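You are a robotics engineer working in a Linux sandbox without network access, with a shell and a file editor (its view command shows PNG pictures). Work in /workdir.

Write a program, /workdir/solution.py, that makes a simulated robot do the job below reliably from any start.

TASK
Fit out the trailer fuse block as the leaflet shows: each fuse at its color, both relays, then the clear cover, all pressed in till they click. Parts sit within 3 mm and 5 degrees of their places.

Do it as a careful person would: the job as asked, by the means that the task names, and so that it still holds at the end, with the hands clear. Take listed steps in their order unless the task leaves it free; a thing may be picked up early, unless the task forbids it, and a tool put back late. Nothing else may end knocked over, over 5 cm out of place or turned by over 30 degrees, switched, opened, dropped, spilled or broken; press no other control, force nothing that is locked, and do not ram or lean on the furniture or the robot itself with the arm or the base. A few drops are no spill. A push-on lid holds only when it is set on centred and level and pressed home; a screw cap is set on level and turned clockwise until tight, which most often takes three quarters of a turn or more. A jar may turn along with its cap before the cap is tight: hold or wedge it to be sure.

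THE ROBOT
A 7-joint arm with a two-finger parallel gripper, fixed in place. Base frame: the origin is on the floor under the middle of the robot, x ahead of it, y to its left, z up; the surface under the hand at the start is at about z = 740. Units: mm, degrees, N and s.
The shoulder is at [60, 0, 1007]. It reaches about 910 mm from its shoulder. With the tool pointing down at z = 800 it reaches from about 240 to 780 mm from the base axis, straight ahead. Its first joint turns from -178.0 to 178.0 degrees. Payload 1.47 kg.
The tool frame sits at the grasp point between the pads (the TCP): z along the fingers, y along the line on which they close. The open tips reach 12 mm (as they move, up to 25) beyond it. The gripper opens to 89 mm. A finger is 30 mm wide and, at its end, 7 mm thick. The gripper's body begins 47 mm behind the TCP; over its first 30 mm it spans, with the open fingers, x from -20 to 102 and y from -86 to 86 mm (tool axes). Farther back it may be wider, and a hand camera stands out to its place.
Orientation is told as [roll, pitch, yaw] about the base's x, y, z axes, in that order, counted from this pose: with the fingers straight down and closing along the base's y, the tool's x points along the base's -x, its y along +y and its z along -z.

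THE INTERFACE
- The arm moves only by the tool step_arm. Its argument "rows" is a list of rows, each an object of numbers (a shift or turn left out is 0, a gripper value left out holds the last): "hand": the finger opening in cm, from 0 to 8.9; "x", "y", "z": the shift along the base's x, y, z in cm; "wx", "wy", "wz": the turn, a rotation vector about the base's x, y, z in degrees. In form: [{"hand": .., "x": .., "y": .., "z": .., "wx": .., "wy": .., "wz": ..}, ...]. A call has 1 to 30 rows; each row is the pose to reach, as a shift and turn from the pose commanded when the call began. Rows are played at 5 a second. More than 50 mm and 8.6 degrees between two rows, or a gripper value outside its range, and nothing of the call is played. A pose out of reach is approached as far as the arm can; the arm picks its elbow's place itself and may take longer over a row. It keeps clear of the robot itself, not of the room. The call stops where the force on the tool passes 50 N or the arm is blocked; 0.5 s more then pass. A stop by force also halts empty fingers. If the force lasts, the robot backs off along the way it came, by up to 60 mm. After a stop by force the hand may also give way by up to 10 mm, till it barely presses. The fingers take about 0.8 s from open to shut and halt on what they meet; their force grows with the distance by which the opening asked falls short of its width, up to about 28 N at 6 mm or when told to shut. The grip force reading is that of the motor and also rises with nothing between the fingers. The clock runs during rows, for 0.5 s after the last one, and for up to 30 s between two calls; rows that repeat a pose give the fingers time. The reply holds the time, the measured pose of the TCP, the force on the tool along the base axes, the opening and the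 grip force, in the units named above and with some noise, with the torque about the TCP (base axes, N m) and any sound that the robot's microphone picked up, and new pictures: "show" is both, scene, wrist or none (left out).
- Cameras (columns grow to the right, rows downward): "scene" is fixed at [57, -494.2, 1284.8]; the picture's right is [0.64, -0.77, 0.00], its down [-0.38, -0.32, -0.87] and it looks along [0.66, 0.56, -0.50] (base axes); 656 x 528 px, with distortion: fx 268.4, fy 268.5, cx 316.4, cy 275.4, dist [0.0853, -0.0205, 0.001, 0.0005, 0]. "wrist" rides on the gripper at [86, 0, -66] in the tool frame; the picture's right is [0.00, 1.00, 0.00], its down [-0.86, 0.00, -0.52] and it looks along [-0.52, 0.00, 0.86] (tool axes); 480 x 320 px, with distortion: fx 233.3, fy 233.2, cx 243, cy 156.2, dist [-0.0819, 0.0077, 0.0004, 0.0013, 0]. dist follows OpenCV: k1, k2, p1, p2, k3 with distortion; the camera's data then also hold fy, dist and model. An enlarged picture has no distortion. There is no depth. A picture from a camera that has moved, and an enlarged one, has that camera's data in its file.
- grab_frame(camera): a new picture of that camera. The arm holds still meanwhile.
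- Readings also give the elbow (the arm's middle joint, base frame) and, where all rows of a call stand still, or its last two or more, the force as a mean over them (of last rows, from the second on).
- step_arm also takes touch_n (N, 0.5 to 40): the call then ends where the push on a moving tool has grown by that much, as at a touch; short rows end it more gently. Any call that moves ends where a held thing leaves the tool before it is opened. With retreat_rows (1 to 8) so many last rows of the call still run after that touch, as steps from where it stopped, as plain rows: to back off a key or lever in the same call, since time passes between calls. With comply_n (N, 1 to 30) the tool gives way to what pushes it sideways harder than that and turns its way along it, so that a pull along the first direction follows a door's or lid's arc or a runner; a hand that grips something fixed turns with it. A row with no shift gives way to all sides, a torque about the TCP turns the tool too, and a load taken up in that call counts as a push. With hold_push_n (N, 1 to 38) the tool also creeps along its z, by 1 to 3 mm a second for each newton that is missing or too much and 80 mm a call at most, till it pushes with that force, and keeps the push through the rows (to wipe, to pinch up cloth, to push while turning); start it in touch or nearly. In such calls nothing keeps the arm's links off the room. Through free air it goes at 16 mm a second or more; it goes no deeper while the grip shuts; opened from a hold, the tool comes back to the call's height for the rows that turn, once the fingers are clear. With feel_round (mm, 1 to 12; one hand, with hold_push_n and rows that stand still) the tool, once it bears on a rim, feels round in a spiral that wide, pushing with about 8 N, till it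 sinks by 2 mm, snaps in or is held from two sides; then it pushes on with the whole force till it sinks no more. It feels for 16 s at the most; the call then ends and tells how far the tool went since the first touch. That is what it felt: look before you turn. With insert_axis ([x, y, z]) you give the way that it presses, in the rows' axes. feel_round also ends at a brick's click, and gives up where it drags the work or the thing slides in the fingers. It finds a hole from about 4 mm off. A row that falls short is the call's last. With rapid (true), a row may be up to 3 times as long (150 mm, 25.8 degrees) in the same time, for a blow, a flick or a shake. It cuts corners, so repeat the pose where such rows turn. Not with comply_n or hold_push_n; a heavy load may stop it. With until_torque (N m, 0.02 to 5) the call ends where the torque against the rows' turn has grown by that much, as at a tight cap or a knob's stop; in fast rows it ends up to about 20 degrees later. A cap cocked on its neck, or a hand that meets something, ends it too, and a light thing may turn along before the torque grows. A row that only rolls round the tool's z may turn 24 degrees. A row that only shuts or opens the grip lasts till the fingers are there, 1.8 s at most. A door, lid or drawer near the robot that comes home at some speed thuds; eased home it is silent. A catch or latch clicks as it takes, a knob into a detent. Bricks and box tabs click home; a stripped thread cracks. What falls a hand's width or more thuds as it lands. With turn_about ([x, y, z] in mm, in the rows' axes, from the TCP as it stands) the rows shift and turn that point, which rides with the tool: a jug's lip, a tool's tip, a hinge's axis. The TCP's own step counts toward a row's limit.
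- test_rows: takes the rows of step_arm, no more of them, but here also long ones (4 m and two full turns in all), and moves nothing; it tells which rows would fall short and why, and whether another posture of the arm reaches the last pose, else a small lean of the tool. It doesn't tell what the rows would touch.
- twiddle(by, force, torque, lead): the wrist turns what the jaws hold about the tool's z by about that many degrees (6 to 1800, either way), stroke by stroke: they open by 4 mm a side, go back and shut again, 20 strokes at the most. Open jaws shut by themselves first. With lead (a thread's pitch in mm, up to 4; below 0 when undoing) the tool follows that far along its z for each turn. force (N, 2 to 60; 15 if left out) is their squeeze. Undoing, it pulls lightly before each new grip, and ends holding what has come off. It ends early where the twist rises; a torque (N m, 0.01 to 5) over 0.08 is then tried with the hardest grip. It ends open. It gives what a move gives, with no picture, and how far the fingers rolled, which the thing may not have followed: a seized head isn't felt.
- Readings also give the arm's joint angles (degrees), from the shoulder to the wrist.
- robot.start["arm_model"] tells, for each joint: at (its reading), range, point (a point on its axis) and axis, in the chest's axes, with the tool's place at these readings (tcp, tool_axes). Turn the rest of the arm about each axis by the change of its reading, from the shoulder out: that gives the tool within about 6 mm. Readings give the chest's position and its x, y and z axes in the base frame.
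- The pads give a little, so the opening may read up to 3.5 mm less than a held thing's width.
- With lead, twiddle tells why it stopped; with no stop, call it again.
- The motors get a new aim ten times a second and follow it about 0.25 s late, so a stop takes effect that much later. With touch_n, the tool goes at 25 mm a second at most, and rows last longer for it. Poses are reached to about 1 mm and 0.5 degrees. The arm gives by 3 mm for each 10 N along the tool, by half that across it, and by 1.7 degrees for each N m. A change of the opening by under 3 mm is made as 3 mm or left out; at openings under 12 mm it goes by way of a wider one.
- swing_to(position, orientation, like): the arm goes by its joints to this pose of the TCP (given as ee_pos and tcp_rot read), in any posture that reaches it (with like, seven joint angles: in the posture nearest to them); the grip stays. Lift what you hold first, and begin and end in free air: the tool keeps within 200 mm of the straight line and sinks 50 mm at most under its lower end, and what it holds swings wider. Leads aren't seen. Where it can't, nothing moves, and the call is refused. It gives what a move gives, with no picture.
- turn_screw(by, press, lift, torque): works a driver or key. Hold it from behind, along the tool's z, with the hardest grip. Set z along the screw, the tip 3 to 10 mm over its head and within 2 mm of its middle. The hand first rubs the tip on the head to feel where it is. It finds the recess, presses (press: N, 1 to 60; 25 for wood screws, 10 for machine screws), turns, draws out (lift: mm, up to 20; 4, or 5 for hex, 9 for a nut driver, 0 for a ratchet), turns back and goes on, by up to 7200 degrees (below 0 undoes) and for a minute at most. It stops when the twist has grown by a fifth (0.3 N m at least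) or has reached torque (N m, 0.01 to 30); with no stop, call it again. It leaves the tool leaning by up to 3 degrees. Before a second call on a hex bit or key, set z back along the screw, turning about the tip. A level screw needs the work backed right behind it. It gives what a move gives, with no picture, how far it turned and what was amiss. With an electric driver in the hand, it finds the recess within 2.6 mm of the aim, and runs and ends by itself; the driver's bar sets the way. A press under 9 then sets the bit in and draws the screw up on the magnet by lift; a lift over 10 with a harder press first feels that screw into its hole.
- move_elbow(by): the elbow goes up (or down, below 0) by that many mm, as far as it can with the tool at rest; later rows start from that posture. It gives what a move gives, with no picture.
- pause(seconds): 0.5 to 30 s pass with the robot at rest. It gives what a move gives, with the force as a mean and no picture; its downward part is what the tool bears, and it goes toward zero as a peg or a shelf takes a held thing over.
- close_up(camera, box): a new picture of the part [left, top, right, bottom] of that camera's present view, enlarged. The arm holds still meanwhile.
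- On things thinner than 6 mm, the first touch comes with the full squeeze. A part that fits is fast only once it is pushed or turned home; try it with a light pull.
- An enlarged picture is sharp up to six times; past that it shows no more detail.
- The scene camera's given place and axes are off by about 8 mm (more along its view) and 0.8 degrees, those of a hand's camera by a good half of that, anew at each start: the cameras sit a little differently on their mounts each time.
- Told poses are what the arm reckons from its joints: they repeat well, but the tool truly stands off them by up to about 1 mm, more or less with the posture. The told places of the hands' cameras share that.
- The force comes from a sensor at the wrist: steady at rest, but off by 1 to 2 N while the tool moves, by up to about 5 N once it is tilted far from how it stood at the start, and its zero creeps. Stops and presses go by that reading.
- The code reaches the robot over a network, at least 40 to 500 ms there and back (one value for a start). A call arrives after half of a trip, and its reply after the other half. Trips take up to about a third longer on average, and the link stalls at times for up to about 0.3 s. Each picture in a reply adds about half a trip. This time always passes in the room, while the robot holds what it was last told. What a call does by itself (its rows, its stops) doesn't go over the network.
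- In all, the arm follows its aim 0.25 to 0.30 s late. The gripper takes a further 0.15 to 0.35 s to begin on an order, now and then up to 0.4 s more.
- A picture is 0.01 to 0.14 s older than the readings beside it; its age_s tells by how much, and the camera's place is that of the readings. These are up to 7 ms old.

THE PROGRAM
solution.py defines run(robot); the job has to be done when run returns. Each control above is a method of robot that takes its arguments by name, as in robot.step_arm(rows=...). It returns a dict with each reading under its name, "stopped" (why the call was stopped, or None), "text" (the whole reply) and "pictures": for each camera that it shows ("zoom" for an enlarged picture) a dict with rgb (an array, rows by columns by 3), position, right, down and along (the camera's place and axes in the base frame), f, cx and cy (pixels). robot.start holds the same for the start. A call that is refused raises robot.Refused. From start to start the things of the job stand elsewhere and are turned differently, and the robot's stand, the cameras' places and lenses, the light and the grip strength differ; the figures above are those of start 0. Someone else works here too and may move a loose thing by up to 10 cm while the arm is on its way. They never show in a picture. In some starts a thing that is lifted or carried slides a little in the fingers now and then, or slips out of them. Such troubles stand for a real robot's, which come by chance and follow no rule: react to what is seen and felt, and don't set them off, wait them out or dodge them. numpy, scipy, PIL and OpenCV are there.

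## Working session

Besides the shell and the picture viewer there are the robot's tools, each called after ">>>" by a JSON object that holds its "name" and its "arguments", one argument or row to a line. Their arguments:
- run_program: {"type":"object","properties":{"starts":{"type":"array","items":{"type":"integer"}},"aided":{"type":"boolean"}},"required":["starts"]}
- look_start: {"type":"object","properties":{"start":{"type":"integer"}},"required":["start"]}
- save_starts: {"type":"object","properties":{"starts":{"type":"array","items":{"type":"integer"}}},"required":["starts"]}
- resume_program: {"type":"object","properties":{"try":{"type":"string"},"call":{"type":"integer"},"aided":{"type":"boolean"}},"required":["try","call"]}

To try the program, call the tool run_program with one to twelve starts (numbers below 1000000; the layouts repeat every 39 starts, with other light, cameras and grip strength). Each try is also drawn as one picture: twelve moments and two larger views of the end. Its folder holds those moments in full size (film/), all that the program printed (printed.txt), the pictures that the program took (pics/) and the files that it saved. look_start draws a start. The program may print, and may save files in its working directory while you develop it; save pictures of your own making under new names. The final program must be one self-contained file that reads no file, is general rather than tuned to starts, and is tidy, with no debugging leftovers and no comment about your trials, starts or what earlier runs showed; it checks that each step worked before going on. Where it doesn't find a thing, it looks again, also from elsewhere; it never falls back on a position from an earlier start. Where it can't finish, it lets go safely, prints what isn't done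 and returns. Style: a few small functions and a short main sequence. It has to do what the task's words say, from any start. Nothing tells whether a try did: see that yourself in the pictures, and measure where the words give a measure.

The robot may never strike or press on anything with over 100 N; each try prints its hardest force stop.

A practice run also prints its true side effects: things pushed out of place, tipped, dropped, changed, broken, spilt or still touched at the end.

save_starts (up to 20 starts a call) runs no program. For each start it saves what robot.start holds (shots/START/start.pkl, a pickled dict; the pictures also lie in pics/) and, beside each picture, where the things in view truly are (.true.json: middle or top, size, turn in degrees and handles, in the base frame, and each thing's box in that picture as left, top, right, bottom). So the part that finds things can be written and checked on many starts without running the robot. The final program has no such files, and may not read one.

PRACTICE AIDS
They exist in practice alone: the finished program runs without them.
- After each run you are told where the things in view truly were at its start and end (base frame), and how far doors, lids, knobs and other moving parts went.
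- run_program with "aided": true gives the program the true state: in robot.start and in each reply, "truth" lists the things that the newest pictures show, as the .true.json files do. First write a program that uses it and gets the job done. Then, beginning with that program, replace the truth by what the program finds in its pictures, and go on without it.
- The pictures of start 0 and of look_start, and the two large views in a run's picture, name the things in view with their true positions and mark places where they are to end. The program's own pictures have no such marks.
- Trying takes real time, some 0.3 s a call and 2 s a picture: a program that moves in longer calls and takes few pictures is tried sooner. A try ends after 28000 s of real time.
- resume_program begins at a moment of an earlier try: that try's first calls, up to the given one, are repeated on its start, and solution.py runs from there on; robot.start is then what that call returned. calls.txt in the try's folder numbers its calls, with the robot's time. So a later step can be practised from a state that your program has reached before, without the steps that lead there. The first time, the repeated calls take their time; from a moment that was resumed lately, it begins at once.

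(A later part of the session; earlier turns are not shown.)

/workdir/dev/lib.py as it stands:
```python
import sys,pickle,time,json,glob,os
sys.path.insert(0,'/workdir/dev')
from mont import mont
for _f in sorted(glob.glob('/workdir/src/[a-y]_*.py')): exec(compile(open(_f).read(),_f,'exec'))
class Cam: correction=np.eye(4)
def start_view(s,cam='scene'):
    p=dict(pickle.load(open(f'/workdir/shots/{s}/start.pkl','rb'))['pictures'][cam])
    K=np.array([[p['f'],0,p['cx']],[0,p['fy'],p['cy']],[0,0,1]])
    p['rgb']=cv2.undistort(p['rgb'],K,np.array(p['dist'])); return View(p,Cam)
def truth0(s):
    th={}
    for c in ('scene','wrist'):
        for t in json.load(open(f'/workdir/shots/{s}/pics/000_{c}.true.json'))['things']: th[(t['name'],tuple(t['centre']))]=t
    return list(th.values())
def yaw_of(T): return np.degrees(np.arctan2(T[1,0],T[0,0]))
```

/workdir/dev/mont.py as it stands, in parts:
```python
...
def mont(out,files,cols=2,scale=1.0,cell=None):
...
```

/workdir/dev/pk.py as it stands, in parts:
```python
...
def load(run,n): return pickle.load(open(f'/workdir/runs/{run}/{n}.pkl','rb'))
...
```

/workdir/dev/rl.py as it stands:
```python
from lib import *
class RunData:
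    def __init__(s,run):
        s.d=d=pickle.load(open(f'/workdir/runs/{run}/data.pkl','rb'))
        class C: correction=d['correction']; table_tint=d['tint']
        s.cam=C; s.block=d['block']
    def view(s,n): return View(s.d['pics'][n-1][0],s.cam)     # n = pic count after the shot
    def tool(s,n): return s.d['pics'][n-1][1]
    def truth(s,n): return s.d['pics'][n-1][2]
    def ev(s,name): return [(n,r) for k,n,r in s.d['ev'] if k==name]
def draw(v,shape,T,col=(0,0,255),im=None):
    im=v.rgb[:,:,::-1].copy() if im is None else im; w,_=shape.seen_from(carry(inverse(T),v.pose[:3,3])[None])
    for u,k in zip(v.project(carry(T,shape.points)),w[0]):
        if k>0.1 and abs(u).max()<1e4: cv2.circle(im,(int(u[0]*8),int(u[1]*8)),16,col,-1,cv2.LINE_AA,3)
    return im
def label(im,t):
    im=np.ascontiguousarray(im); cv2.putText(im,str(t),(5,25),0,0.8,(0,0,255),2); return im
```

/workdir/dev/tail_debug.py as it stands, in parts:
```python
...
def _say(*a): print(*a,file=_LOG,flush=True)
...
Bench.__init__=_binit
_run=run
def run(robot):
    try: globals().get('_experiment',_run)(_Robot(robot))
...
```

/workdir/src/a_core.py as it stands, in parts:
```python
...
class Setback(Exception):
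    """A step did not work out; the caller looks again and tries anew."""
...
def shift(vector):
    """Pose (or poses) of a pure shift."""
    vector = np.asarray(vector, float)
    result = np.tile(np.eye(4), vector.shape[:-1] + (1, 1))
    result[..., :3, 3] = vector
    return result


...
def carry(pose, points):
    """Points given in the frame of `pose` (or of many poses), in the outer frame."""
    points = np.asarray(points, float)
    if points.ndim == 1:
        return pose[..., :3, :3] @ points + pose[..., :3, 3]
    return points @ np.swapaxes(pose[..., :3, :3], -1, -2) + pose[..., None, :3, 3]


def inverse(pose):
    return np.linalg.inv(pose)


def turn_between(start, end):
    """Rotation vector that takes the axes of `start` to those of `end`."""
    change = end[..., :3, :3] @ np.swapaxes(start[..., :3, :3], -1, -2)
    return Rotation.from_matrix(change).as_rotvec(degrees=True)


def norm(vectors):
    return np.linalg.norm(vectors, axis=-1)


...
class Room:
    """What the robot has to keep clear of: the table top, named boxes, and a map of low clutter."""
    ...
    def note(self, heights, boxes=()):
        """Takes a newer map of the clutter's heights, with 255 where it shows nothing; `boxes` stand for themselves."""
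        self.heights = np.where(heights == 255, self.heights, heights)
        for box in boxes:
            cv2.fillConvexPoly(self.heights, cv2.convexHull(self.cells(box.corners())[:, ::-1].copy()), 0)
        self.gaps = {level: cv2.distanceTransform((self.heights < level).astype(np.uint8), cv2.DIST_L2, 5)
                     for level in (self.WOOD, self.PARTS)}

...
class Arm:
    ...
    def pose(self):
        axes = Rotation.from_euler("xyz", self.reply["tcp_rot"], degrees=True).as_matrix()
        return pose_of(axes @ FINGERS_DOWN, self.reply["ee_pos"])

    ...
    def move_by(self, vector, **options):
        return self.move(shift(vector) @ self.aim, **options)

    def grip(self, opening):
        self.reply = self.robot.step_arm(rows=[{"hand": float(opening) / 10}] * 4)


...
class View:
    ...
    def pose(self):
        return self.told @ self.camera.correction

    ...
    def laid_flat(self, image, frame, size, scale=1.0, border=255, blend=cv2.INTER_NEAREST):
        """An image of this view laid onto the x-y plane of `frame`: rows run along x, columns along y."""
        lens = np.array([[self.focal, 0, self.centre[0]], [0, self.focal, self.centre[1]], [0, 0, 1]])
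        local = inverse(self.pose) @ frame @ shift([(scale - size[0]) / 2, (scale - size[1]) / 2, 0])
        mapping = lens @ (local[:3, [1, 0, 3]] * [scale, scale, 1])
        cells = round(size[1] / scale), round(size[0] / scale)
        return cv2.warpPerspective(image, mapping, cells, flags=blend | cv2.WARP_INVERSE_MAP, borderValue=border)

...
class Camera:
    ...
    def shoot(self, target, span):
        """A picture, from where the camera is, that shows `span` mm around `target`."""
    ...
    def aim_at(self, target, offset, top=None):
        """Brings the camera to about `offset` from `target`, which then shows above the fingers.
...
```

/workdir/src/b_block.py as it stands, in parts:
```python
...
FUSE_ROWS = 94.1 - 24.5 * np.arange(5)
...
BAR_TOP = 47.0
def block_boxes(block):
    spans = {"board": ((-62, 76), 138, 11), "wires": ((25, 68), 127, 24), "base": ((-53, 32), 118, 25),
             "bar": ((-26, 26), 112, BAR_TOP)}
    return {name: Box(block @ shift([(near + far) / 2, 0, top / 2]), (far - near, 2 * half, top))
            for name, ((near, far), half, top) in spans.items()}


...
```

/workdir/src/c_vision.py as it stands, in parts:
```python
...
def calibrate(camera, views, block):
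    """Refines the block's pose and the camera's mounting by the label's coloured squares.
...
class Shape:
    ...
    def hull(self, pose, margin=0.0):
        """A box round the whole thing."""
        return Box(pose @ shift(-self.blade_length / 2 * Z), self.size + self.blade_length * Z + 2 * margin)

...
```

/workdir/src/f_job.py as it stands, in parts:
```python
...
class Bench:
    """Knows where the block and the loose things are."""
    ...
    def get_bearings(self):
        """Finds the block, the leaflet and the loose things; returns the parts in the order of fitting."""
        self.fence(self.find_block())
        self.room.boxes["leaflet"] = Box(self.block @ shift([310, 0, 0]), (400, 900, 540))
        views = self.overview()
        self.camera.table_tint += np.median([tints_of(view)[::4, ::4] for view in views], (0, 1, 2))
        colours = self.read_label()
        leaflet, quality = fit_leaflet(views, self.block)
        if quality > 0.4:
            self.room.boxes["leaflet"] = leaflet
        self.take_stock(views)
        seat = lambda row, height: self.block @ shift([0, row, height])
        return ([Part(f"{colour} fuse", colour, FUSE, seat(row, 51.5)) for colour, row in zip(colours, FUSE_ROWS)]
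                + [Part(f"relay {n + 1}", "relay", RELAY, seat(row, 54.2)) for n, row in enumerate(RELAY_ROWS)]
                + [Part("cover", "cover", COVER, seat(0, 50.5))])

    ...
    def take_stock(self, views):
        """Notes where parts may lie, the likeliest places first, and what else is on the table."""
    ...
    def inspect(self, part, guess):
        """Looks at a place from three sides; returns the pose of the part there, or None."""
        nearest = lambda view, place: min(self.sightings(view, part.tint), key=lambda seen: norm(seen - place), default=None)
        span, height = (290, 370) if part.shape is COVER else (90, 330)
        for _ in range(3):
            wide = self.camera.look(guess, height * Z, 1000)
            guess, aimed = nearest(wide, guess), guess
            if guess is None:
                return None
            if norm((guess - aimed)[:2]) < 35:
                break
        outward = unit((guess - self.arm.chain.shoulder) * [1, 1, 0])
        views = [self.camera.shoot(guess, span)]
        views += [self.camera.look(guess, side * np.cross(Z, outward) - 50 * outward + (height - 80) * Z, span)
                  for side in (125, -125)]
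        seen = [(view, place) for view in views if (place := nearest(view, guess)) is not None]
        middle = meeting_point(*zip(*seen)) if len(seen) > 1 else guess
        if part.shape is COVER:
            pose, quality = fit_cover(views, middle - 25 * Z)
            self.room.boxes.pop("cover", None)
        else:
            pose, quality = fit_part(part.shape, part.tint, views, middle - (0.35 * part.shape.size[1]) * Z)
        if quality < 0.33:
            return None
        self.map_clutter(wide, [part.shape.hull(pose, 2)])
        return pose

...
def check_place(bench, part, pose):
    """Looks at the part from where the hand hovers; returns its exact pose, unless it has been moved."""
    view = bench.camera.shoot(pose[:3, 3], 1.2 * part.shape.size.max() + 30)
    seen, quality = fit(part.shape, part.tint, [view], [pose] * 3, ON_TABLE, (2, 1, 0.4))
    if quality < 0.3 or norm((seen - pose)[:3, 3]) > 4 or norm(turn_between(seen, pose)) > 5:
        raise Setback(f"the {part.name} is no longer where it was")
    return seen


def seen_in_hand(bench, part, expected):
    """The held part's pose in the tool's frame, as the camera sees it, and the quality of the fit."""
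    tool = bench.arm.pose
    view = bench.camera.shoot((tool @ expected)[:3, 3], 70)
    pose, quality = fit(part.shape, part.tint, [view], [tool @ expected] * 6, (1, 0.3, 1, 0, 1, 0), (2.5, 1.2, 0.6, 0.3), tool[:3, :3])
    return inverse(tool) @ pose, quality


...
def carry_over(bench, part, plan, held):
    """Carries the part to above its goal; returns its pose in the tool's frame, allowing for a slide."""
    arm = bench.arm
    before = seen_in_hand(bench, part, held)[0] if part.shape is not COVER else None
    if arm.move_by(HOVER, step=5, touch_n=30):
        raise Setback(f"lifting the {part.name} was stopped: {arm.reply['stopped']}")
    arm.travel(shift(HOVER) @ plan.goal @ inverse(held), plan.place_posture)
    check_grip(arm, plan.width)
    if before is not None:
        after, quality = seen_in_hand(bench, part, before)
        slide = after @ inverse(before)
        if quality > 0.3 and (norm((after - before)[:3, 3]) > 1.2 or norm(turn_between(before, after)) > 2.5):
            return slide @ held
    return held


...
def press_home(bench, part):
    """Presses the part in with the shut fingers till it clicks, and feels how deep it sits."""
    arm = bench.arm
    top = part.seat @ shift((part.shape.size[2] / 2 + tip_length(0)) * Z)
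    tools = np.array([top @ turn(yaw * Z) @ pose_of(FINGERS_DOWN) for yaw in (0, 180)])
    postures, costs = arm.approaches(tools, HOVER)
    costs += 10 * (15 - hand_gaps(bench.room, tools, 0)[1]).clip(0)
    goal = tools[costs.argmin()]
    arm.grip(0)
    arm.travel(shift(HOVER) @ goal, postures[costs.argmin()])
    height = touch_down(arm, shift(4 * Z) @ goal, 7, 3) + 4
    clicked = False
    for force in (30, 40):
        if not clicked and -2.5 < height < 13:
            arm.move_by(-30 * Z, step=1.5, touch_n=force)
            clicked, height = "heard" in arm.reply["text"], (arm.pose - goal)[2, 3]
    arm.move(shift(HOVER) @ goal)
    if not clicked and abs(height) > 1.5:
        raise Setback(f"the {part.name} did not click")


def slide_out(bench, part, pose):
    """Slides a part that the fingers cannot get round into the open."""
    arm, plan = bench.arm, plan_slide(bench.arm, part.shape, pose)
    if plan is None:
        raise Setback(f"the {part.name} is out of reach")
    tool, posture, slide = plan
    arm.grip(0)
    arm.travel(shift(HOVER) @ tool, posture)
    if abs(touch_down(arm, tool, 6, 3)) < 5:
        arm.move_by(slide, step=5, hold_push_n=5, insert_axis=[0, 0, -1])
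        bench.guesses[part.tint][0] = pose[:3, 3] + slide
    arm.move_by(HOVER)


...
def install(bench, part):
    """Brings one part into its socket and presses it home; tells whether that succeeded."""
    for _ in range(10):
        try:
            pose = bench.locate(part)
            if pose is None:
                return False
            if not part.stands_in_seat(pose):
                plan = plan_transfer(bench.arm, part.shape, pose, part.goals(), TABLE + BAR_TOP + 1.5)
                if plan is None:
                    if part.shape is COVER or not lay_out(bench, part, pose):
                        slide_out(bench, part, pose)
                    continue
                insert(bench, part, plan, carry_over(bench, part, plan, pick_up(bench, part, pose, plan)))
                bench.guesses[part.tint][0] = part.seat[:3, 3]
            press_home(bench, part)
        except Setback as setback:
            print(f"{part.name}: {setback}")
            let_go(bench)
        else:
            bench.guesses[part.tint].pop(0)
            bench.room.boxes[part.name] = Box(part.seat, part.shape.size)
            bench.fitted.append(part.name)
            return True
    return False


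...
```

```bash
cd /workdir/dev && cat > t_geo.py <<'E'
from rl import *
R=RunData('010_start0')
views=[R.view(n) for n in range(9,14)]
for lz in (25,26):
    LABEL[:,1]=93-24*np.arange(5); LABEL[:,2]=lz
    B,col=calibrate(R.cam,views,R.block); c=R.cam.correction
    print(lz,B[:3,3].round(2),round(yaw_of(B),2),c[:3,3].round(2),turn_between(np.eye(4),c).round(3))
    for n,r in R.ev('fit_part'):
        if r[0][2,3]<755 and r[1]>0.5:
            sh=FUSE if r[0][2,3]<748 else RELAY
            th=R.truth(n); th=th['things'] if isinstance(th,dict) else th
            t=min(th,key=lambda t:norm(np.array(t['centre'])-r[0][:3,3]))
            T,q=fit(sh,t['name'].split()[0],[R.view(k) for k in (n-2,n-1,n)],[r[0]]*3,UPRIGHT,(0.8,0.4,0.3))
            print('   ',n,t['name'],'z',round(T[2,3],2),(sh.hull(T).pose[:3,3]-t['centre']).round(1),round(q,2))
E
python3 t_geo.py
```

```text
25 [ 531.77 -139.86  740.  ] 0.12 [-2.31 -0.24  6.89] [-0.06   0.011 -0.001]
    17 green fuse z 745.49 [0.7 0.1 1.5] 0.77
    60 blue fuse z 743.84 [ 0.9  0.6 -0.2] 0.78
    67 blue fuse z 744.89 [0.4 0.2 0.9] 0.75
    112 yellow fuse z 745.31 [0.5 0.2 1.3] 0.74
    155 red fuse z 745.69 [0.1 0.6 1.7] 0.75
    161 red fuse z 745.44 [-0.   1.5  1.4] 0.77
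    200 orange fuse z 744.91 [0.9 1.  0.9] 0.7
    204 orange fuse z 745.35 [0.3 1.9 1.4] 0.77
    258 relay z 752.62 [0.4 0.7 0.6] 0.54
    266 relay z 751.67 [ 0.3  0.5 -0.3] 0.53
26 [ 531.45 -139.86  740.  ] 0.11 [-2.26  0.92  6.15] [ 0.091 -0.002 -0.003]
    17 green fuse z 745.51 [0.6 0.1 1.5] 0.8
    60 blue fuse z 743.59 [ 0.9  0.6 -0.4] 0.79
    67 blue fuse z 744.68 [0.4 0.2 0.7] 0.76
    112 yellow fuse z 745.23 [0.5 0.1 1.2] 0.77
    155 red fuse z 745.65 [-0.1  0.6  1.6] 0.78
    161 red fuse z 745.29 [-0.1  1.4  1.3] 0.8
    200 orange fuse z 744.84 [0.7 1.  0.8] 0.71
    204 orange fuse z 745.18 [0.2 1.9 1.2] 0.78
    258 relay z 752.69 [0.4 0.7 0.7] 0.56
    266 relay z 751.56 [ 0.3  0.5 -0.4] 0.55
```

```bash
cd /workdir && cat dev/build.sh && sed -i 's/^FUSE_ROWS = .*/FUSE_ROWS = 93.0 - 24.0 * np.arange(5)/; s/^LABEL = .*/LABEL = np.array([[-42.1, row, 25.3] for row in FUSE_ROWS])/' src/b_block.py && python3 - <<'E'
s=open('/workdir/dev/tail_debug.py').read()
s=s.replace("_run=run\n","""def _snapshot(b,name):
    pickle.dump(dict(block=b.block,guesses=b.guesses,fitted=b.fitted,boxes={k:(v.pose,v.size) for k,v in b.room.boxes.items()},heights=b.room.heights,
        correction=b.camera.correction,tint=b.camera.table_tint,start={k:v for k,v in _STATE.setdefault('start0',b.arm.robot.start).items()},aim=b.arm.aim,time=b.arm.reply['time'],
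        parts=[(p.name,p.tint,p.seat) for p in _STATE.get('parts',[])]),open('snap_%s.pkl'%name.replace(' ','_'),'wb'))
    _say('SNAP',name,'time',b.arm.reply['time'])
def _restore(robot,run,name):
    d=pickle.load(open('/workdir/runs/%s/snap_%s.pkl'%(run,name.replace(' ','_')),'rb'))
    now=robot.start; robot.start=d['start']; _STATE['start0']=d['start']
    b=Bench(Arm(robot,Room())); b.arm.reply=now if 'ee_pos' in now else robot.pause(seconds=0.5); b.arm.aim=b.arm.pose
    b.block,b.guesses,b.fitted=d['block'],d['guesses'],d['fitted']; b.room.boxes={k:Box(*v) for k,v in d['boxes'].items()}
    b.room.note(d['heights']); b.camera.correction,b.camera.table_tint=d['correction'],d['tint']
    parts=_STATE['parts']=b.parts_list([t for n,t,s in d['parts'][:5]])
    return b,parts
_inst=install
def install(b,p): _snapshot(b,p.name); return _inst(b,p)
_gb=Bench.get_bearings
def _gb2(s):
    _STATE['parts']=_gb(s); return _STATE['parts']
Bench.get_bearings=_gb2
_run=run
""")
open('/workdir/dev/tail_debug.py','w').write(s)
s=open('/workdir/src/f_job.py').read()
s=s.replace("""        self.take_stock(views)
        seat = lambda""","""        self.take_stock(views)
        return self.parts_list(colours)

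    def parts_list(self, colours):
        seat = lambda""")
open('/workdir/src/f_job.py','w').write(s)
E
cat > /tmp/x.py <<'E'
def _experiment(robot):
    b=Bench(Arm(robot,Room())); parts=b.get_bearings(); _snapshot(b,'s')
    ax=b.block[:3,:3]
    for y,off in ((-70,[0,0,170]),(0,[0,0,170]),(70,[0,0,170]),(-70,[-90,0,150]),(-70,[0,-100,150]),(70,[0,100,150]),(0,[0,0,330]),(0,[-200,0,120]),(-90,[-60,-200,80])):
        t=carry(b.block,[0,y,47]); b.camera.aim_at(t,ax@np.array(off,float),ax@X); b.camera.shoot(t,200 if y==0 and off[2]!=170 else 90)
E
dev/build.sh dev/tail_debug.py && cat /tmp/x.py >> solution.py
```

```text
#!/bin/bash
cd /workdir; cat src/[a-y]_*.py "$@" > solution.py; python -m py_compile solution.py && wc -l solution.py
1275 solution.py
```

>>> {"name": "run_program", "arguments": {
  "starts": [0]
}}

```text
start 0: the program ran to its end; ended at 152 s after 107 calls; force stops 0; side effects: none; picture: runs/014_start0/film.png
truly, at the start (base frame, mm): red fuse middle [463.0, 339.0, 744.0], turned -7.0 degrees; yellow fuse middle [382.0, 258.0, 744.0], turned -37.0 degrees; green fuse middle [460.0, 55.0, 744.0], turned 67.0 degrees; orange fuse middle [612.0, 119.0, 744.0], turned 119.0 degrees; blue fuse middle [310.0, 20.0, 744.0], turned 44.0 degrees; relay middle [342.0, -186.0, 752.0], turned -71.0 degrees; relay middle [404.0, -367.0, 752.0], turned -171.0 degrees; fuse block cover middle [650.0, -481.0, 765.0], turned 73.0 degrees; purple fuse middle [552.0, 173.0, 765.0], turned -81.0 degrees; fuse holder middle [555.0, 156.0, 750.0], turned -81.0 degrees
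truly, at the end (base frame, mm): red fuse middle [463.0, 339.0, 744.0], turned -7.0 degrees; yellow fuse middle [382.0, 258.0, 744.0], turned -37.0 degrees; green fuse middle [460.0, 55.0, 744.0], turned 67.0 degrees; orange fuse middle [612.0, 119.0, 744.0], turned 119.0 degrees; blue fuse middle [310.0, 20.0, 744.0], turned 44.0 degrees; relay middle [342.0, -186.0, 752.0], turned -71.0 degrees; relay middle [404.0, -367.0, 752.0], turned -171.0 degrees; fuse block cover middle [650.0, -481.0, 765.0], turned 73.0 degrees; relay holder middle [505.0, -380.0, 750.0], turned -90.0 degrees
```

```bash
cd /workdir/dev && python3 -c "
from rl import *
R=RunData('014_start0')
B=R.block; print(B[:3,3],yaw_of(B)); c=R.cam.correction; print(c[:3,3].round(2),turn_between(np.eye(4),c).round(3))
def prof(v,z,xr,yr,axis):
    s=0.1; im=v.laid_flat(np.log(v.rgb.mean(-1).astype(np.float32)+8),B@shift([0,0,z]),(160,300),s,0,cv2.INTER_LINEAR)
    a=im[int((xr[0]+80)/s):int((xr[1]+80)/s),int((yr[0]+150)/s):int((yr[1]+150)/s)]
    p=a.mean(1-axis); p=cv2.GaussianBlur(p[:,None],(0,0),2)[:,0]; g=np.gradient(p)*10
    o=(xr,yr)[axis][0]+s/2
    return [(round(o+i*s,1),round(float(g[i]),1)) for i in range(1,len(g)-1) if abs(g[i])>0.25 and abs(g[i])>=abs(g[i-1]) and abs(g[i])>abs(g[i+1]) and p[max(0,i-12):i+12].min()>0.5]
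for n in (14,15,16):
    v=R.view(n); print(n,carry(inverse(B),v.pose[:3,3]).round())
    print(' y',prof(v,47,(-10,8),(-130,130),1))
    print(' y rim',prof(v,47,(-23,-20),(-130,130),1))
    for r in (-84,-40.5,-3,45,93): print(' x',r,prof(v,47,(-60,60),(r-5,r-3),0))
ims=[label(R.view(n).rgb[:,:,::-1],n) for n in range(14,23)]
mont('/workdir/pics/m.png',ims,3,1)
"
```

```text
[ 531.72060438 -139.98149238  740.        ] 0.10997093691897052
[-2.49  0.15  6.79] [0.029 0.069 0.039]
14 [ -2. -66. 210.]
 y [(-109.6, -0.6), (-107.5, -0.3), (-97.1, -1.6), (-95.3, 1.3), (-92.4, -1.6), (-91.0, -1.3), (-89.0, -1.0), (-88.3, 2.6), (-87.3, 1.5), (-78.9, -1.9), (-77.6, -1.0), (-76.7, -1.0), (-74.9, 2.5), (-73.8, 1.2), (-71.0, -1.4), (-70.1, 1.0), (-54.2, -1.5), (-53.5, 1.7), (-50.8, -1.5), (-49.8, -2.1), (-48.6, 1.2), (-47.1, 1.1), (-45.7, 1.3), (-37.3, -1.8), (-36.5, -1.1), (-35.9, 0.3), (-33.7, 1.0), (-32.2, 0.9), (-29.3, -1.4), (-28.6, 0.3), (-27.3, 0.8), (-9.1, -0.7), (-8.5, 1.2), (-7.2, -1.6), (-4.1, 1.3), (-2.2, 0.8), (0.3, -2.2), (1.0, -1.6)]
 y rim [(-109.6, -0.4), (-107.5, -0.4)]
 x -84 [(-39.7, -0.9), (-35.2, -1.0), (-34.2, 1.9), (-28.8, -1.0), (-26.0, -0.4), (-17.5, -1.8), (-16.5, 1.1), (-15.0, -0.3), (-12.6, -0.3), (10.3, 0.3), (11.3, 0.3), (12.8, 1.1), (14.0, -1.4), (15.3, 0.8), (23.9, -1.2), (27.7, 0.5), (28.2, -0.8), (29.0, 1.2), (43.2, -0.8)]
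 x -40.5 [(-40.4, -1.2), (-33.5, 1.7), (-28.8, -1.6), (-17.5, -1.3), (-16.5, 1.2), (14.0, -1.3), (15.3, 0.8), (23.9, -1.5), (26.5, 0.3), (27.0, 0.3), (28.0, 0.7)]
 x -3 [(-38.7, -0.6), (-38.0, 0.5), (-29.7, 0.6), (-28.9, -1.0), (-17.0, -1.4), (-16.0, 0.9), (-15.5, -0.4), (-13.5, -0.5), (11.2, 0.4), (12.8, 0.8), (13.5, -1.2), (15.0, 0.9), (23.9, -1.3), (26.5, 0.4), (27.8, 0.5), (28.2, -0.6), (29.2, 0.9)]
 x 45 []
 x 93 []
15 [ -2.   3. 210.]
 y [(-69.9, 2.0), (-54.1, -1.6), (-51.6, 1.8), (-48.7, -1.5), (-47.0, -1.5), (-44.3, 1.8), (-43.6, 1.6), (-35.1, -1.9), (-33.6, -1.2), (-30.9, 1.8), (-30.0, 1.3), (-27.8, -1.5), (-27.1, 0.9), (-8.8, -1.6), (-7.7, 1.5), (-5.1, -1.4), (-3.8, -1.4), (-1.2, 2.5), (-0.0, 1.2), (2.4, -1.3), (3.3, 0.8), (15.1, -1.5), (15.9, 1.8), (18.0, -1.3), (19.1, -2.4), (20.3, 1.6), (21.8, 1.0), (23.2, 1.2), (25.6, -0.9), (27.2, 0.7), (39.0, -1.3), (39.6, 1.8), (41.3, -1.5), (42.0, -1.1), (44.7, 1.0), (46.4, 1.1), (48.8, -1.4), (49.6, 0.3), (51.1, 0.6), (62.8, -0.6), (63.4, 1.1), (64.7, -1.7), (67.7, 1.4), (69.5, 0.7), (70.7, -2.3)]
 y rim []
 x -84 []
 x -40.5 [(-40.5, -1.2), (-33.7, 1.2), (-29.0, -0.8), (-17.8, -1.7), (-16.5, 1.1), (-15.1, -0.9), (-14.0, -0.7), (10.8, 0.8), (12.7, 1.1), (13.8, -1.6), (15.2, 0.8), (23.8, -1.4), (27.5, 0.7), (28.2, -0.5), (29.0, 1.0)]
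 x -3 [(-44.9, -0.8), (-38.7, -1.3), (-37.9, 0.9), (-36.7, -0.3), (-34.5, 0.9), (-29.9, 0.7), (-29.0, -1.3), (-26.1, -0.3), (-17.2, -1.4), (-16.1, 0.6), (13.3, -1.0), (14.8, 0.9), (23.8, -1.3), (26.4, 0.3), (27.5, 0.6), (28.2, -0.7), (29.0, 1.2), (42.0, -0.3), (43.2, 0.4)]
 x 45 [(-44.9, -0.5), (-40.0, -1.7), (-39.4, 1.1), (-35.2, -1.1), (-34.4, 1.6), (-29.8, 0.4), (-28.9, -1.4), (-26.1, 0.3), (-17.2, -1.5), (-16.0, 1.1), (12.7, 0.5), (13.5, -1.3), (14.8, 0.8), (23.8, -1.4), (26.2, 0.4), (27.8, 0.3), (29.2, 0.4)]
 x 93 []
16 [ -2.  73. 210.]
 y [(-0.1, 1.2), (2.0, 2.7), (3.2, -1.2), (3.7, 0.4), (15.4, -1.7), (17.9, 2.0), (20.4, -1.6), (22.1, -1.5), (24.8, 1.8), (25.4, 1.6), (26.9, -1.6), (27.5, 0.9), (39.4, -1.8), (41.2, 1.5), (43.6, -1.6), (45.1, -1.2), (47.2, -0.8), (47.8, 2.2), (48.7, 1.5), (50.7, -1.6), (51.4, 1.0), (63.3, -1.6), (64.3, 1.5), (66.9, -1.4), (68.2, -1.6), (70.8, 2.4), (72.0, 1.4), (74.4, -1.3), (75.3, 0.8), (87.2, -1.5), (88.0, 1.6), (90.1, -1.3), (91.1, -2.0), (92.1, 1.2), (93.8, 1.0), (95.2, 1.1), (97.6, -1.0), (99.3, 0.7), (110.3, -0.5), (112.7, 0.9)]
 y rim [(110.3, -0.3), (112.6, 0.6)]
 x -84 []
 x -40.5 []
 x -3 []
 x 45 [(-45.0, -0.4), (-40.2, -0.5), (-30.0, 0.4), (-29.1, -1.2), (-17.4, -1.8), (-16.2, 0.5), (14.7, 1.0), (23.7, -1.7), (26.4, 0.4), (27.5, 0.6), (28.0, -0.6), (29.0, 0.9)]
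 x 93 [(-45.0, -1.2), (-40.4, 0.8), (-30.0, 1.3), (-29.1, -1.8), (-17.4, -1.3), (-16.2, 1.0), (-15.2, 0.3), (13.3, -1.3), (14.8, 0.9), (23.7, -1.5), (26.2, 0.4), (27.9, 0.4)]
```

View /workdir/pics/m.png

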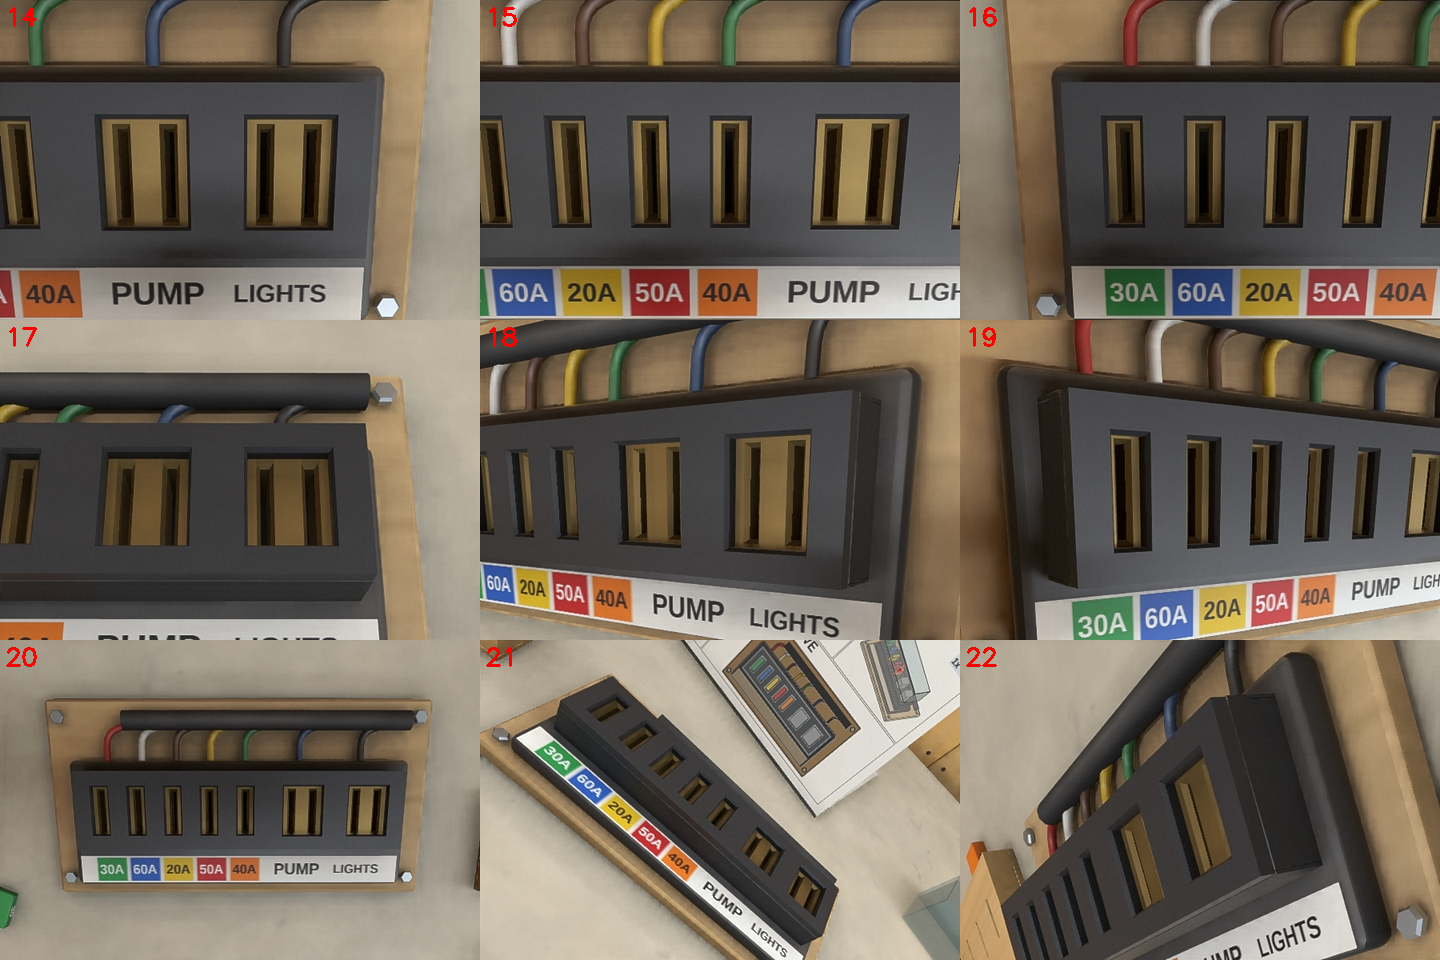

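```bash
cd /workdir
python3 - <<'E'
s=open('/workdir/src/b_block.py').read()
import re
s=re.sub(r'FUSE_ROWS = .*','FUSE_ROWS = 91.8 - 24.0 * np.arange(5)',s)
s=re.sub(r'RELAY_ROWS = .*','RELAY_ROWS = (-42.1, -85.0)',s)
s=re.sub(r'LABEL = .*','LABEL = np.array([[-40.9, row - 0.2, 25.3] for row in FUSE_ROWS])',s)
s=s.replace('''{"board": ((-62, 76), 138, 11), "wires": ((25, 68), 127, 24), "base": ((-53, 32), 118, 25),
             "bar": ((-26, 26), 112, BAR_TOP)}''','''{"board": ((-61, 76), 137, 11), "wires": ((25, 68), 127, 24), "base": ((-52, 33), 117, 25),
             "bar": ((-26, 26), 111, BAR_TOP)}''')
open('/workdir/src/b_block.py','w').write(s)
E
grep -v '^    \.' runs/010_start0/log.txt | cut -c1-230 | awk '/install yellow/{f=1} f' | grep -v -E '^(seen_in|fit_part)' | grep -v -E 'did not click|830.6' | awk '!/^inspect (red|orange) fuse \[531/' | head -60
```

```text
install yellow fuse -> False [pic 151 call 873 cpu 23.4]
inspect red fuse [457.5, 337.6, 755.0] -> P([456.7, 340.6, 744.5] r[66, -74, -74]) [pic 155 call 887 cpu 2.2]
plan_transfer -> T(grasp [-0.0, 10.1, -2.2] z[-0.0, -0.41, -0.91] w29 o41 goal P([531.7, -119.4, 797.0] r[0, 0, -180]) q[55, 24, 7, 132, -100, 62, 154] q[-18, 19, -8, 111, 27, 64, 49]) [pic 155 call 887 cpu 0.4]
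check_place red fuse P([456.7, 340.6, 744.5] r[66, -74, -74]) -> P([456.2, 341.2, 744.5] r[66, -75, -75]) [pic 156 call 896 cpu 0.1]
touch_down P([435.8, 343.8, 764.7] r[147, -9, 96]) 4.17 3 -> -1.15 [pic 156 call 899 cpu 0.0]
pick_up !! the fingers stand 0 mm apart instead of 29
inspect red fuse [456.7, 340.6, 744.5] -> P([550.7, 324.3, 744.5] r[66, -74, -74]) [pic 161 call 919 cpu 2.3]
plan_transfer -> T(grasp [-0.0, 10.1, -2.2] z[-0.0, -0.41, -0.91] w29 o41 goal P([531.7, -119.4, 797.0] r[0, 0, -180]) q[46, 28, 4, 124, -111, 55, 151] q[-18, 19, -8, 111, 27, 64, 49]) [pic 161 call 919 cpu 0.4]
check_place red fuse P([550.7, 324.3, 744.5] r[66, -74, -74]) -> P([550.2, 324.6, 744.5] r[66, -74, -74]) [pic 162 call 928 cpu 0.2]
touch_down P([529.7, 326.8, 764.7] r[148, -8, 96]) 4.18 3 -> -0.95 [pic 162 call 931 cpu 0.0]
pick_up -> P([-10.0, 0.0, 27.0] r[-114, -114, 24]) [pic 162 call 933 cpu 0.3]
carry_over -> P([-8.2, 0.1, 25.7] r[-120, -120, 14]) [pic 164 call 942 cpu 0.5]
touch_down P([531.9, -133.4, 820.1] r[-120, 120, 15]) 0 7 -> 8.33 [pic 164 call 945 cpu 0.0]
touch_down P([531.9, -134.9, 820.1] r[-120, 120, 15]) 0 7 -> 8.43 [pic 164 call 949 cpu 0.0]
touch_down P([531.9, -131.9, 820.1] r[-120, 120, 15]) 0 7 -> 4.93 [pic 164 call 953 cpu 0.0]
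insert red fuse T(grasp [-0.0, 10.1, -2.2] z[-0.0, -0.41, -0.91] w29 o41 goal P([531.7, -119.4, 797.0] r[0, 0, -180]) q[46, 28, 4, 124, -111, 55, 151] q[-18, 19, -8, 111, 27, 64, 49]) P([-8.2, 0.1, 25.7] r[-120, -120, 14]) -> None
install red fuse -> False [pic 196 call 1148 cpu 23.0]
inspect orange fuse [612.7, 114.5, 755.0] -> P([614.1, 113.7, 744.5] r[90, 8, 8]) [pic 200 call 1161 cpu 2.3]
plan_transfer -> None [pic 200 call 1161 cpu 0.1]
plan_transfer -> None [pic 200 call 1161 cpu 0.3]
plan_transfer -> None [pic 200 call 1161 cpu 0.3]
plan_transfer -> None [pic 200 call 1161 cpu 0.3]
plan_transfer -> None [pic 200 call 1161 cpu 0.3]
lay_out orange fuse P([614.1, 113.7, 744.5] r[90, 8, 8]) -> False [pic 200 call 1161 cpu 1.2]
plan_slide -> (P([614.1, 113.7, 773.2] r[90, 156, 0]), [11.3, 28.3, 0.3, 104.3, -0.2, 47.4, -108.3], [28.2, 10.3, 0.0]) [pic 200 call 1161 cpu 0.2]
touch_down P([614.1, 113.7, 773.2] r[90, 156, 0]) 6 3 -> 0.20 [pic 200 call 1166 cpu 0.0]
slide_out orange fuse P([614.1, 113.7, 744.5] r[90, 8, 8]) -> None [pic 200 call 1168 cpu 0.2]
inspect orange fuse [642.3, 124.0, 744.5] -> P([641.5, 123.7, 744.5] r[90, 7, 7]) [pic 204 call 1182 cpu 2.0]
plan_transfer -> T(grasp [-0.0, 9.7, -1.3] z[-0.0, -0.47, -0.88] w29 o35 goal P([531.8, -143.9, 797.0] r[0, 0, 0]) q[-11, 52, 3, 79, 55, 83, -134] q[-11, 11, 7, 124, -40, 50, -67]) [pic 204 call 1182 cpu 0.3]
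check_place orange fuse P([641.5, 123.7, 744.5] r[90, 7, 7]) -> P([641.9, 123.1, 744.5] r[90, 8, 8]) [pic 205 call 1186 cpu 0.1]
touch_down P([645.4, 102.6, 765.9] r[-80, -95, -48]) 4.02 3 -> -0.37 [pic 205 call 1189 cpu 0.0]
pick_up -> P([-9.4, 0.0, 28.1] r[-112, -112, 28]) [pic 205 call 1191 cpu 0.1]
carry_over -> P([-7.2, -0.0, 25.5] r[-115, -115, 23]) [pic 207 call 1199 cpu 0.5]
touch_down P([531.7, -127.6, 817.9] r[115, 115, -23]) 0 7 -> 15.96 [pic 207 call 1201 cpu 0.0]
touch_down P([531.7, -126.1, 817.9] r[115, 115, -23]) 0 7 -> 15.06 [pic 207 call 1204 cpu 0.0]
touch_down P([531.7, -129.1, 817.9] r[115, 115, -23]) 0 7 -> 18.66 [pic 207 call 1207 cpu 0.0]
touch_down P([533.2, -127.6, 817.9] r[115, 115, -23]) 0 7 -> 16.06 [pic 207 call 1210 cpu 0.0]
touch_down P([530.2, -127.6, 817.9] r[115, 115, -23]) 0 7 -> 16.36 [pic 207 call 1213 cpu 0.0]
touch_down P([531.7, -124.6, 817.9] r[115, 115, -23]) 0 7 -> 22.56 [pic 207 call 1216 cpu 0.0]
touch_down P([531.7, -130.6, 817.9] r[115, 115, -23]) 0 7 -> 17.76 [pic 207 call 1219 cpu 0.0]
insert !! the orange fuse does not go in
inspect orange fuse [641.5, 123.7, 744.5] -> None [pic 208 call 1226 cpu 0.1]
inspect orange fuse [522.7, -199.9, 755.0] -> P([530.1, -194.9, 791.7] r[3, -126, -126]) [pic 218 call 1260 cpu 2.2]
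plan_transfer -> T(grasp [-0.0, 11.8, -2.2] z[0.0, -0.41, -0.91] w29 o41 goal P([531.8, -143.9, 797.0] r[0, 0, -180]) q[8, 23, -5, 123, -74, 69, 143] q[-34, 21, 6, 108, 21, 64, 51]) [pic 218 call 1260 cpu 0.3]
check_place orange fuse P([530.1, -194.9, 791.7] r[3, -126, -126]) -> P([530.2, -193.7, 791.7] r[2, -126, -126]) [pic 219 call 1268 cpu 0.1]
touch_down P([529.5, -173.1, 813.6] r[88, -85, 57]) 0 3 -> 5.65 [pic 219 call 1271 cpu 0.0]
pick_up !! the fingers met something beside the orange fuse
inspect orange fuse [530.1, -194.9, 791.7] -> P([530.2, -194.7, 791.7] r[2, -126, -126]) [pic 223 call 1287 cpu 2.1]
plan_transfer -> T(grasp [-0.0, 11.8, -2.2] z[-0.0, -0.41, -0.91] w29 o41 goal P([531.8, -143.9, 797.0] r[0, 0, -180]) q[8, 23, -5, 123, -74, 69, 143] q[-34, 21, 6, 108, 21, 64, 51]) [pic 223 call 1287 cpu 0.3]
check_place orange fuse P([530.2, -194.7, 791.7] r[2, -126, -126]) -> P([530.5, -193.2, 791.7] r[2, -127, -127]) [pic 224 call 1295 cpu 0.1]
touch_down P([529.9, -172.6, 813.7] r[88, -86, 57]) 0 3 -> 5.57 [pic 224 call 1298 cpu 0.0]
pick_up !! the fingers met something beside the orange fuse
inspect orange fuse [530.2, -194.7, 791.7] -> P([530.3, -194.7, 791.5] r[3, -126, -126]) [pic 228 call 1314 cpu 2.2]
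plan_transfer -> T(grasp [0.0, 11.8, -2.2] z[-0.0, -0.41, -0.91] w29 o41 goal P([531.8, -143.9, 797.0] r[0, 0, -180]) q[8, 23, -5, 123, -74, 69, 144] q[-34, 21, 6, 108, 21, 64, 51]) [pic 228 call 1314 cpu 0.3]
check_place orange fuse P([530.3, -194.7, 791.5] r[3, -126, -126]) -> P([530.6, -193.5, 791.5] r[2, -127, -127]) [pic 229 call 1322 cpu 0.1]
touch_down P([530.0, -172.9, 813.5] r[88, -86, 57]) 0 3 -> 5.61 [pic 229 call 1325 cpu 0.0]
pick_up !! the fingers met something beside the orange fuse
inspect orange fuse [530.3, -194.7, 791.5] -> P([530.1, -194.6, 791.6] r[3, -126, -126]) [pic 233 call 1341 cpu 2.2]
plan_transfer -> T(grasp [-0.0, 11.8, -2.2] z[0.0, -0.41, -0.91] w29 o41 goal P([531.8, -143.9, 797.0] r[0, 0, -180]) q[8, 23, -5, 123, -74, 69, 144] q[-34, 21, 6, 108, 21, 64, 51]) [pic 233 call 1341 cpu 0.3]
check_place orange fuse P([530.1, -194.6, 791.6] r[3, -126, -126]) -> P([530.3, -193.4, 791.6] r[2, -126, -126]) [pic 234 call 1349 cpu 0.1]
```

```bash
cd /workdir && python3 - <<'E'
s=open('/workdir/src/f_job.py').read()
old=s[s.index("    clicked = False\n    for force in (30, 40):"):s.index("def slide_out")]
new='''    clicked = False
    if -2.5 < height < 13:
        clicked = any("heard" in arm.push(force) for force in (18, 26, 33, 38, 38))
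        arm.push(1.5)
        height = (arm.pose - goal)[2, 3]
    arm.move_by(HOVER)
    if not clicked and abs(height) > 1.5:
        raise Setback(f"the {part.name} did not click")


'''
s=s.replace(old,new)
s=s.replace("""            return slide @ held
""","""            pass
""")
s=s.replace("for _ in range(10):\n        try:\n            pose = bench.locate","for _ in range(5):\n        try:\n            pose = bench.locate")
s=s.replace("""    if quality < 0.3 or norm((seen - pose)[:3, 3]) > 4""","""    if part.shape is COVER:
        return pose
    if quality < 0.3 or norm((seen - pose)[:3, 3]) > 4""")
s=s.replace("before = seen_in_hand(bench, part, held)[0] if part.shape is not COVER else None","before = seen_in_hand(bench, part, held)[0]")
s=s.replace("view = bench.camera.shoot((tool @ expected)[:3, 3], 70)","view = bench.camera.shoot((tool @ expected)[:3, 3], 300 if part.shape is COVER else 50)")
open('/workdir/src/f_job.py','w').write(s)
s=open('/workdir/src/a_core.py').read()
s=s.replace('''    def grip(self, opening):''','''    def push(self, force):
        """Pushes straight down for two seconds, giving way sideways; returns the reply's text."""
        self.reply = self.robot.step_arm(rows=[{"z": 0}] * 10, hold_push_n=force, comply_n=1.5, insert_axis=[0, 0, -1])
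        self.aim = self.pose
        return self.reply["text"]

    def grip(self, opening):''')
open('/workdir/src/a_core.py','w').write(s)
E
dev/build.sh dev/tail_debug.py
```

```text
1283 solution.py
```

>>> {"name": "run_program", "arguments": {
  "starts": [0],
  "aided": true
}}

```text
start 0: the program ran to its end; ended at 1283 s after 762 calls; force stops 2, the hardest at 50 N; side effects: none; picture: runs/015_start0/film.png
truly, at the start (base frame, mm): red fuse middle [463.0, 339.0, 744.0], turned -7.0 degrees; yellow fuse middle [382.0, 258.0, 744.0], turned -37.0 degrees; green fuse middle [460.0, 55.0, 744.0], turned 67.0 degrees; orange fuse middle [612.0, 119.0, 744.0], turned 119.0 degrees; blue fuse middle [310.0, 20.0, 744.0], turned 44.0 degrees; relay middle [342.0, -186.0, 752.0], turned -71.0 degrees; relay middle [404.0, -367.0, 752.0], turned -171.0 degrees; fuse block cover middle [650.0, -481.0, 765.0], turned 73.0 degrees; purple fuse middle [552.0, 173.0, 765.0], turned -81.0 degrees; fuse holder middle [555.0, 156.0, 750.0], turned -81.0 degrees
truly, at the end (base frame, mm): red fuse middle [529.0, -120.0, 787.0], turned -90.0 degrees; yellow fuse middle [530.0, -96.0, 786.0], turned -90.0 degrees; green fuse middle [529.0, -48.0, 787.0], turned 90.0 degrees; orange fuse middle [530.0, -144.0, 785.0], turned -90.0 degrees; blue fuse middle [530.0, -72.0, 786.0], turned 90.0 degrees; relay middle [530.0, -225.0, 789.0], turned -90.0 degrees; relay middle [530.0, -182.0, 789.0], turned -90.0 degrees; fuse block cover middle [530.0, -140.0, 790.0], turned 90.0 degrees; relay holder middle [505.0, -380.0, 750.0], turned -90.0 degrees; leaflet middle [824.0, -46.0, 873.0], turned -106.0 degrees; fuse holder middle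 [555.0, 156.0, 750.0], turned -81.0 degrees; purple fuse middle [552.0, 173.0, 765.0], turned -81.0 degrees
blue fuse: the blue fuse does not go in
blue fuse: the blue fuse does not go in
orange fuse: the orange fuse does not go in
The fuse block is fitted out.
```

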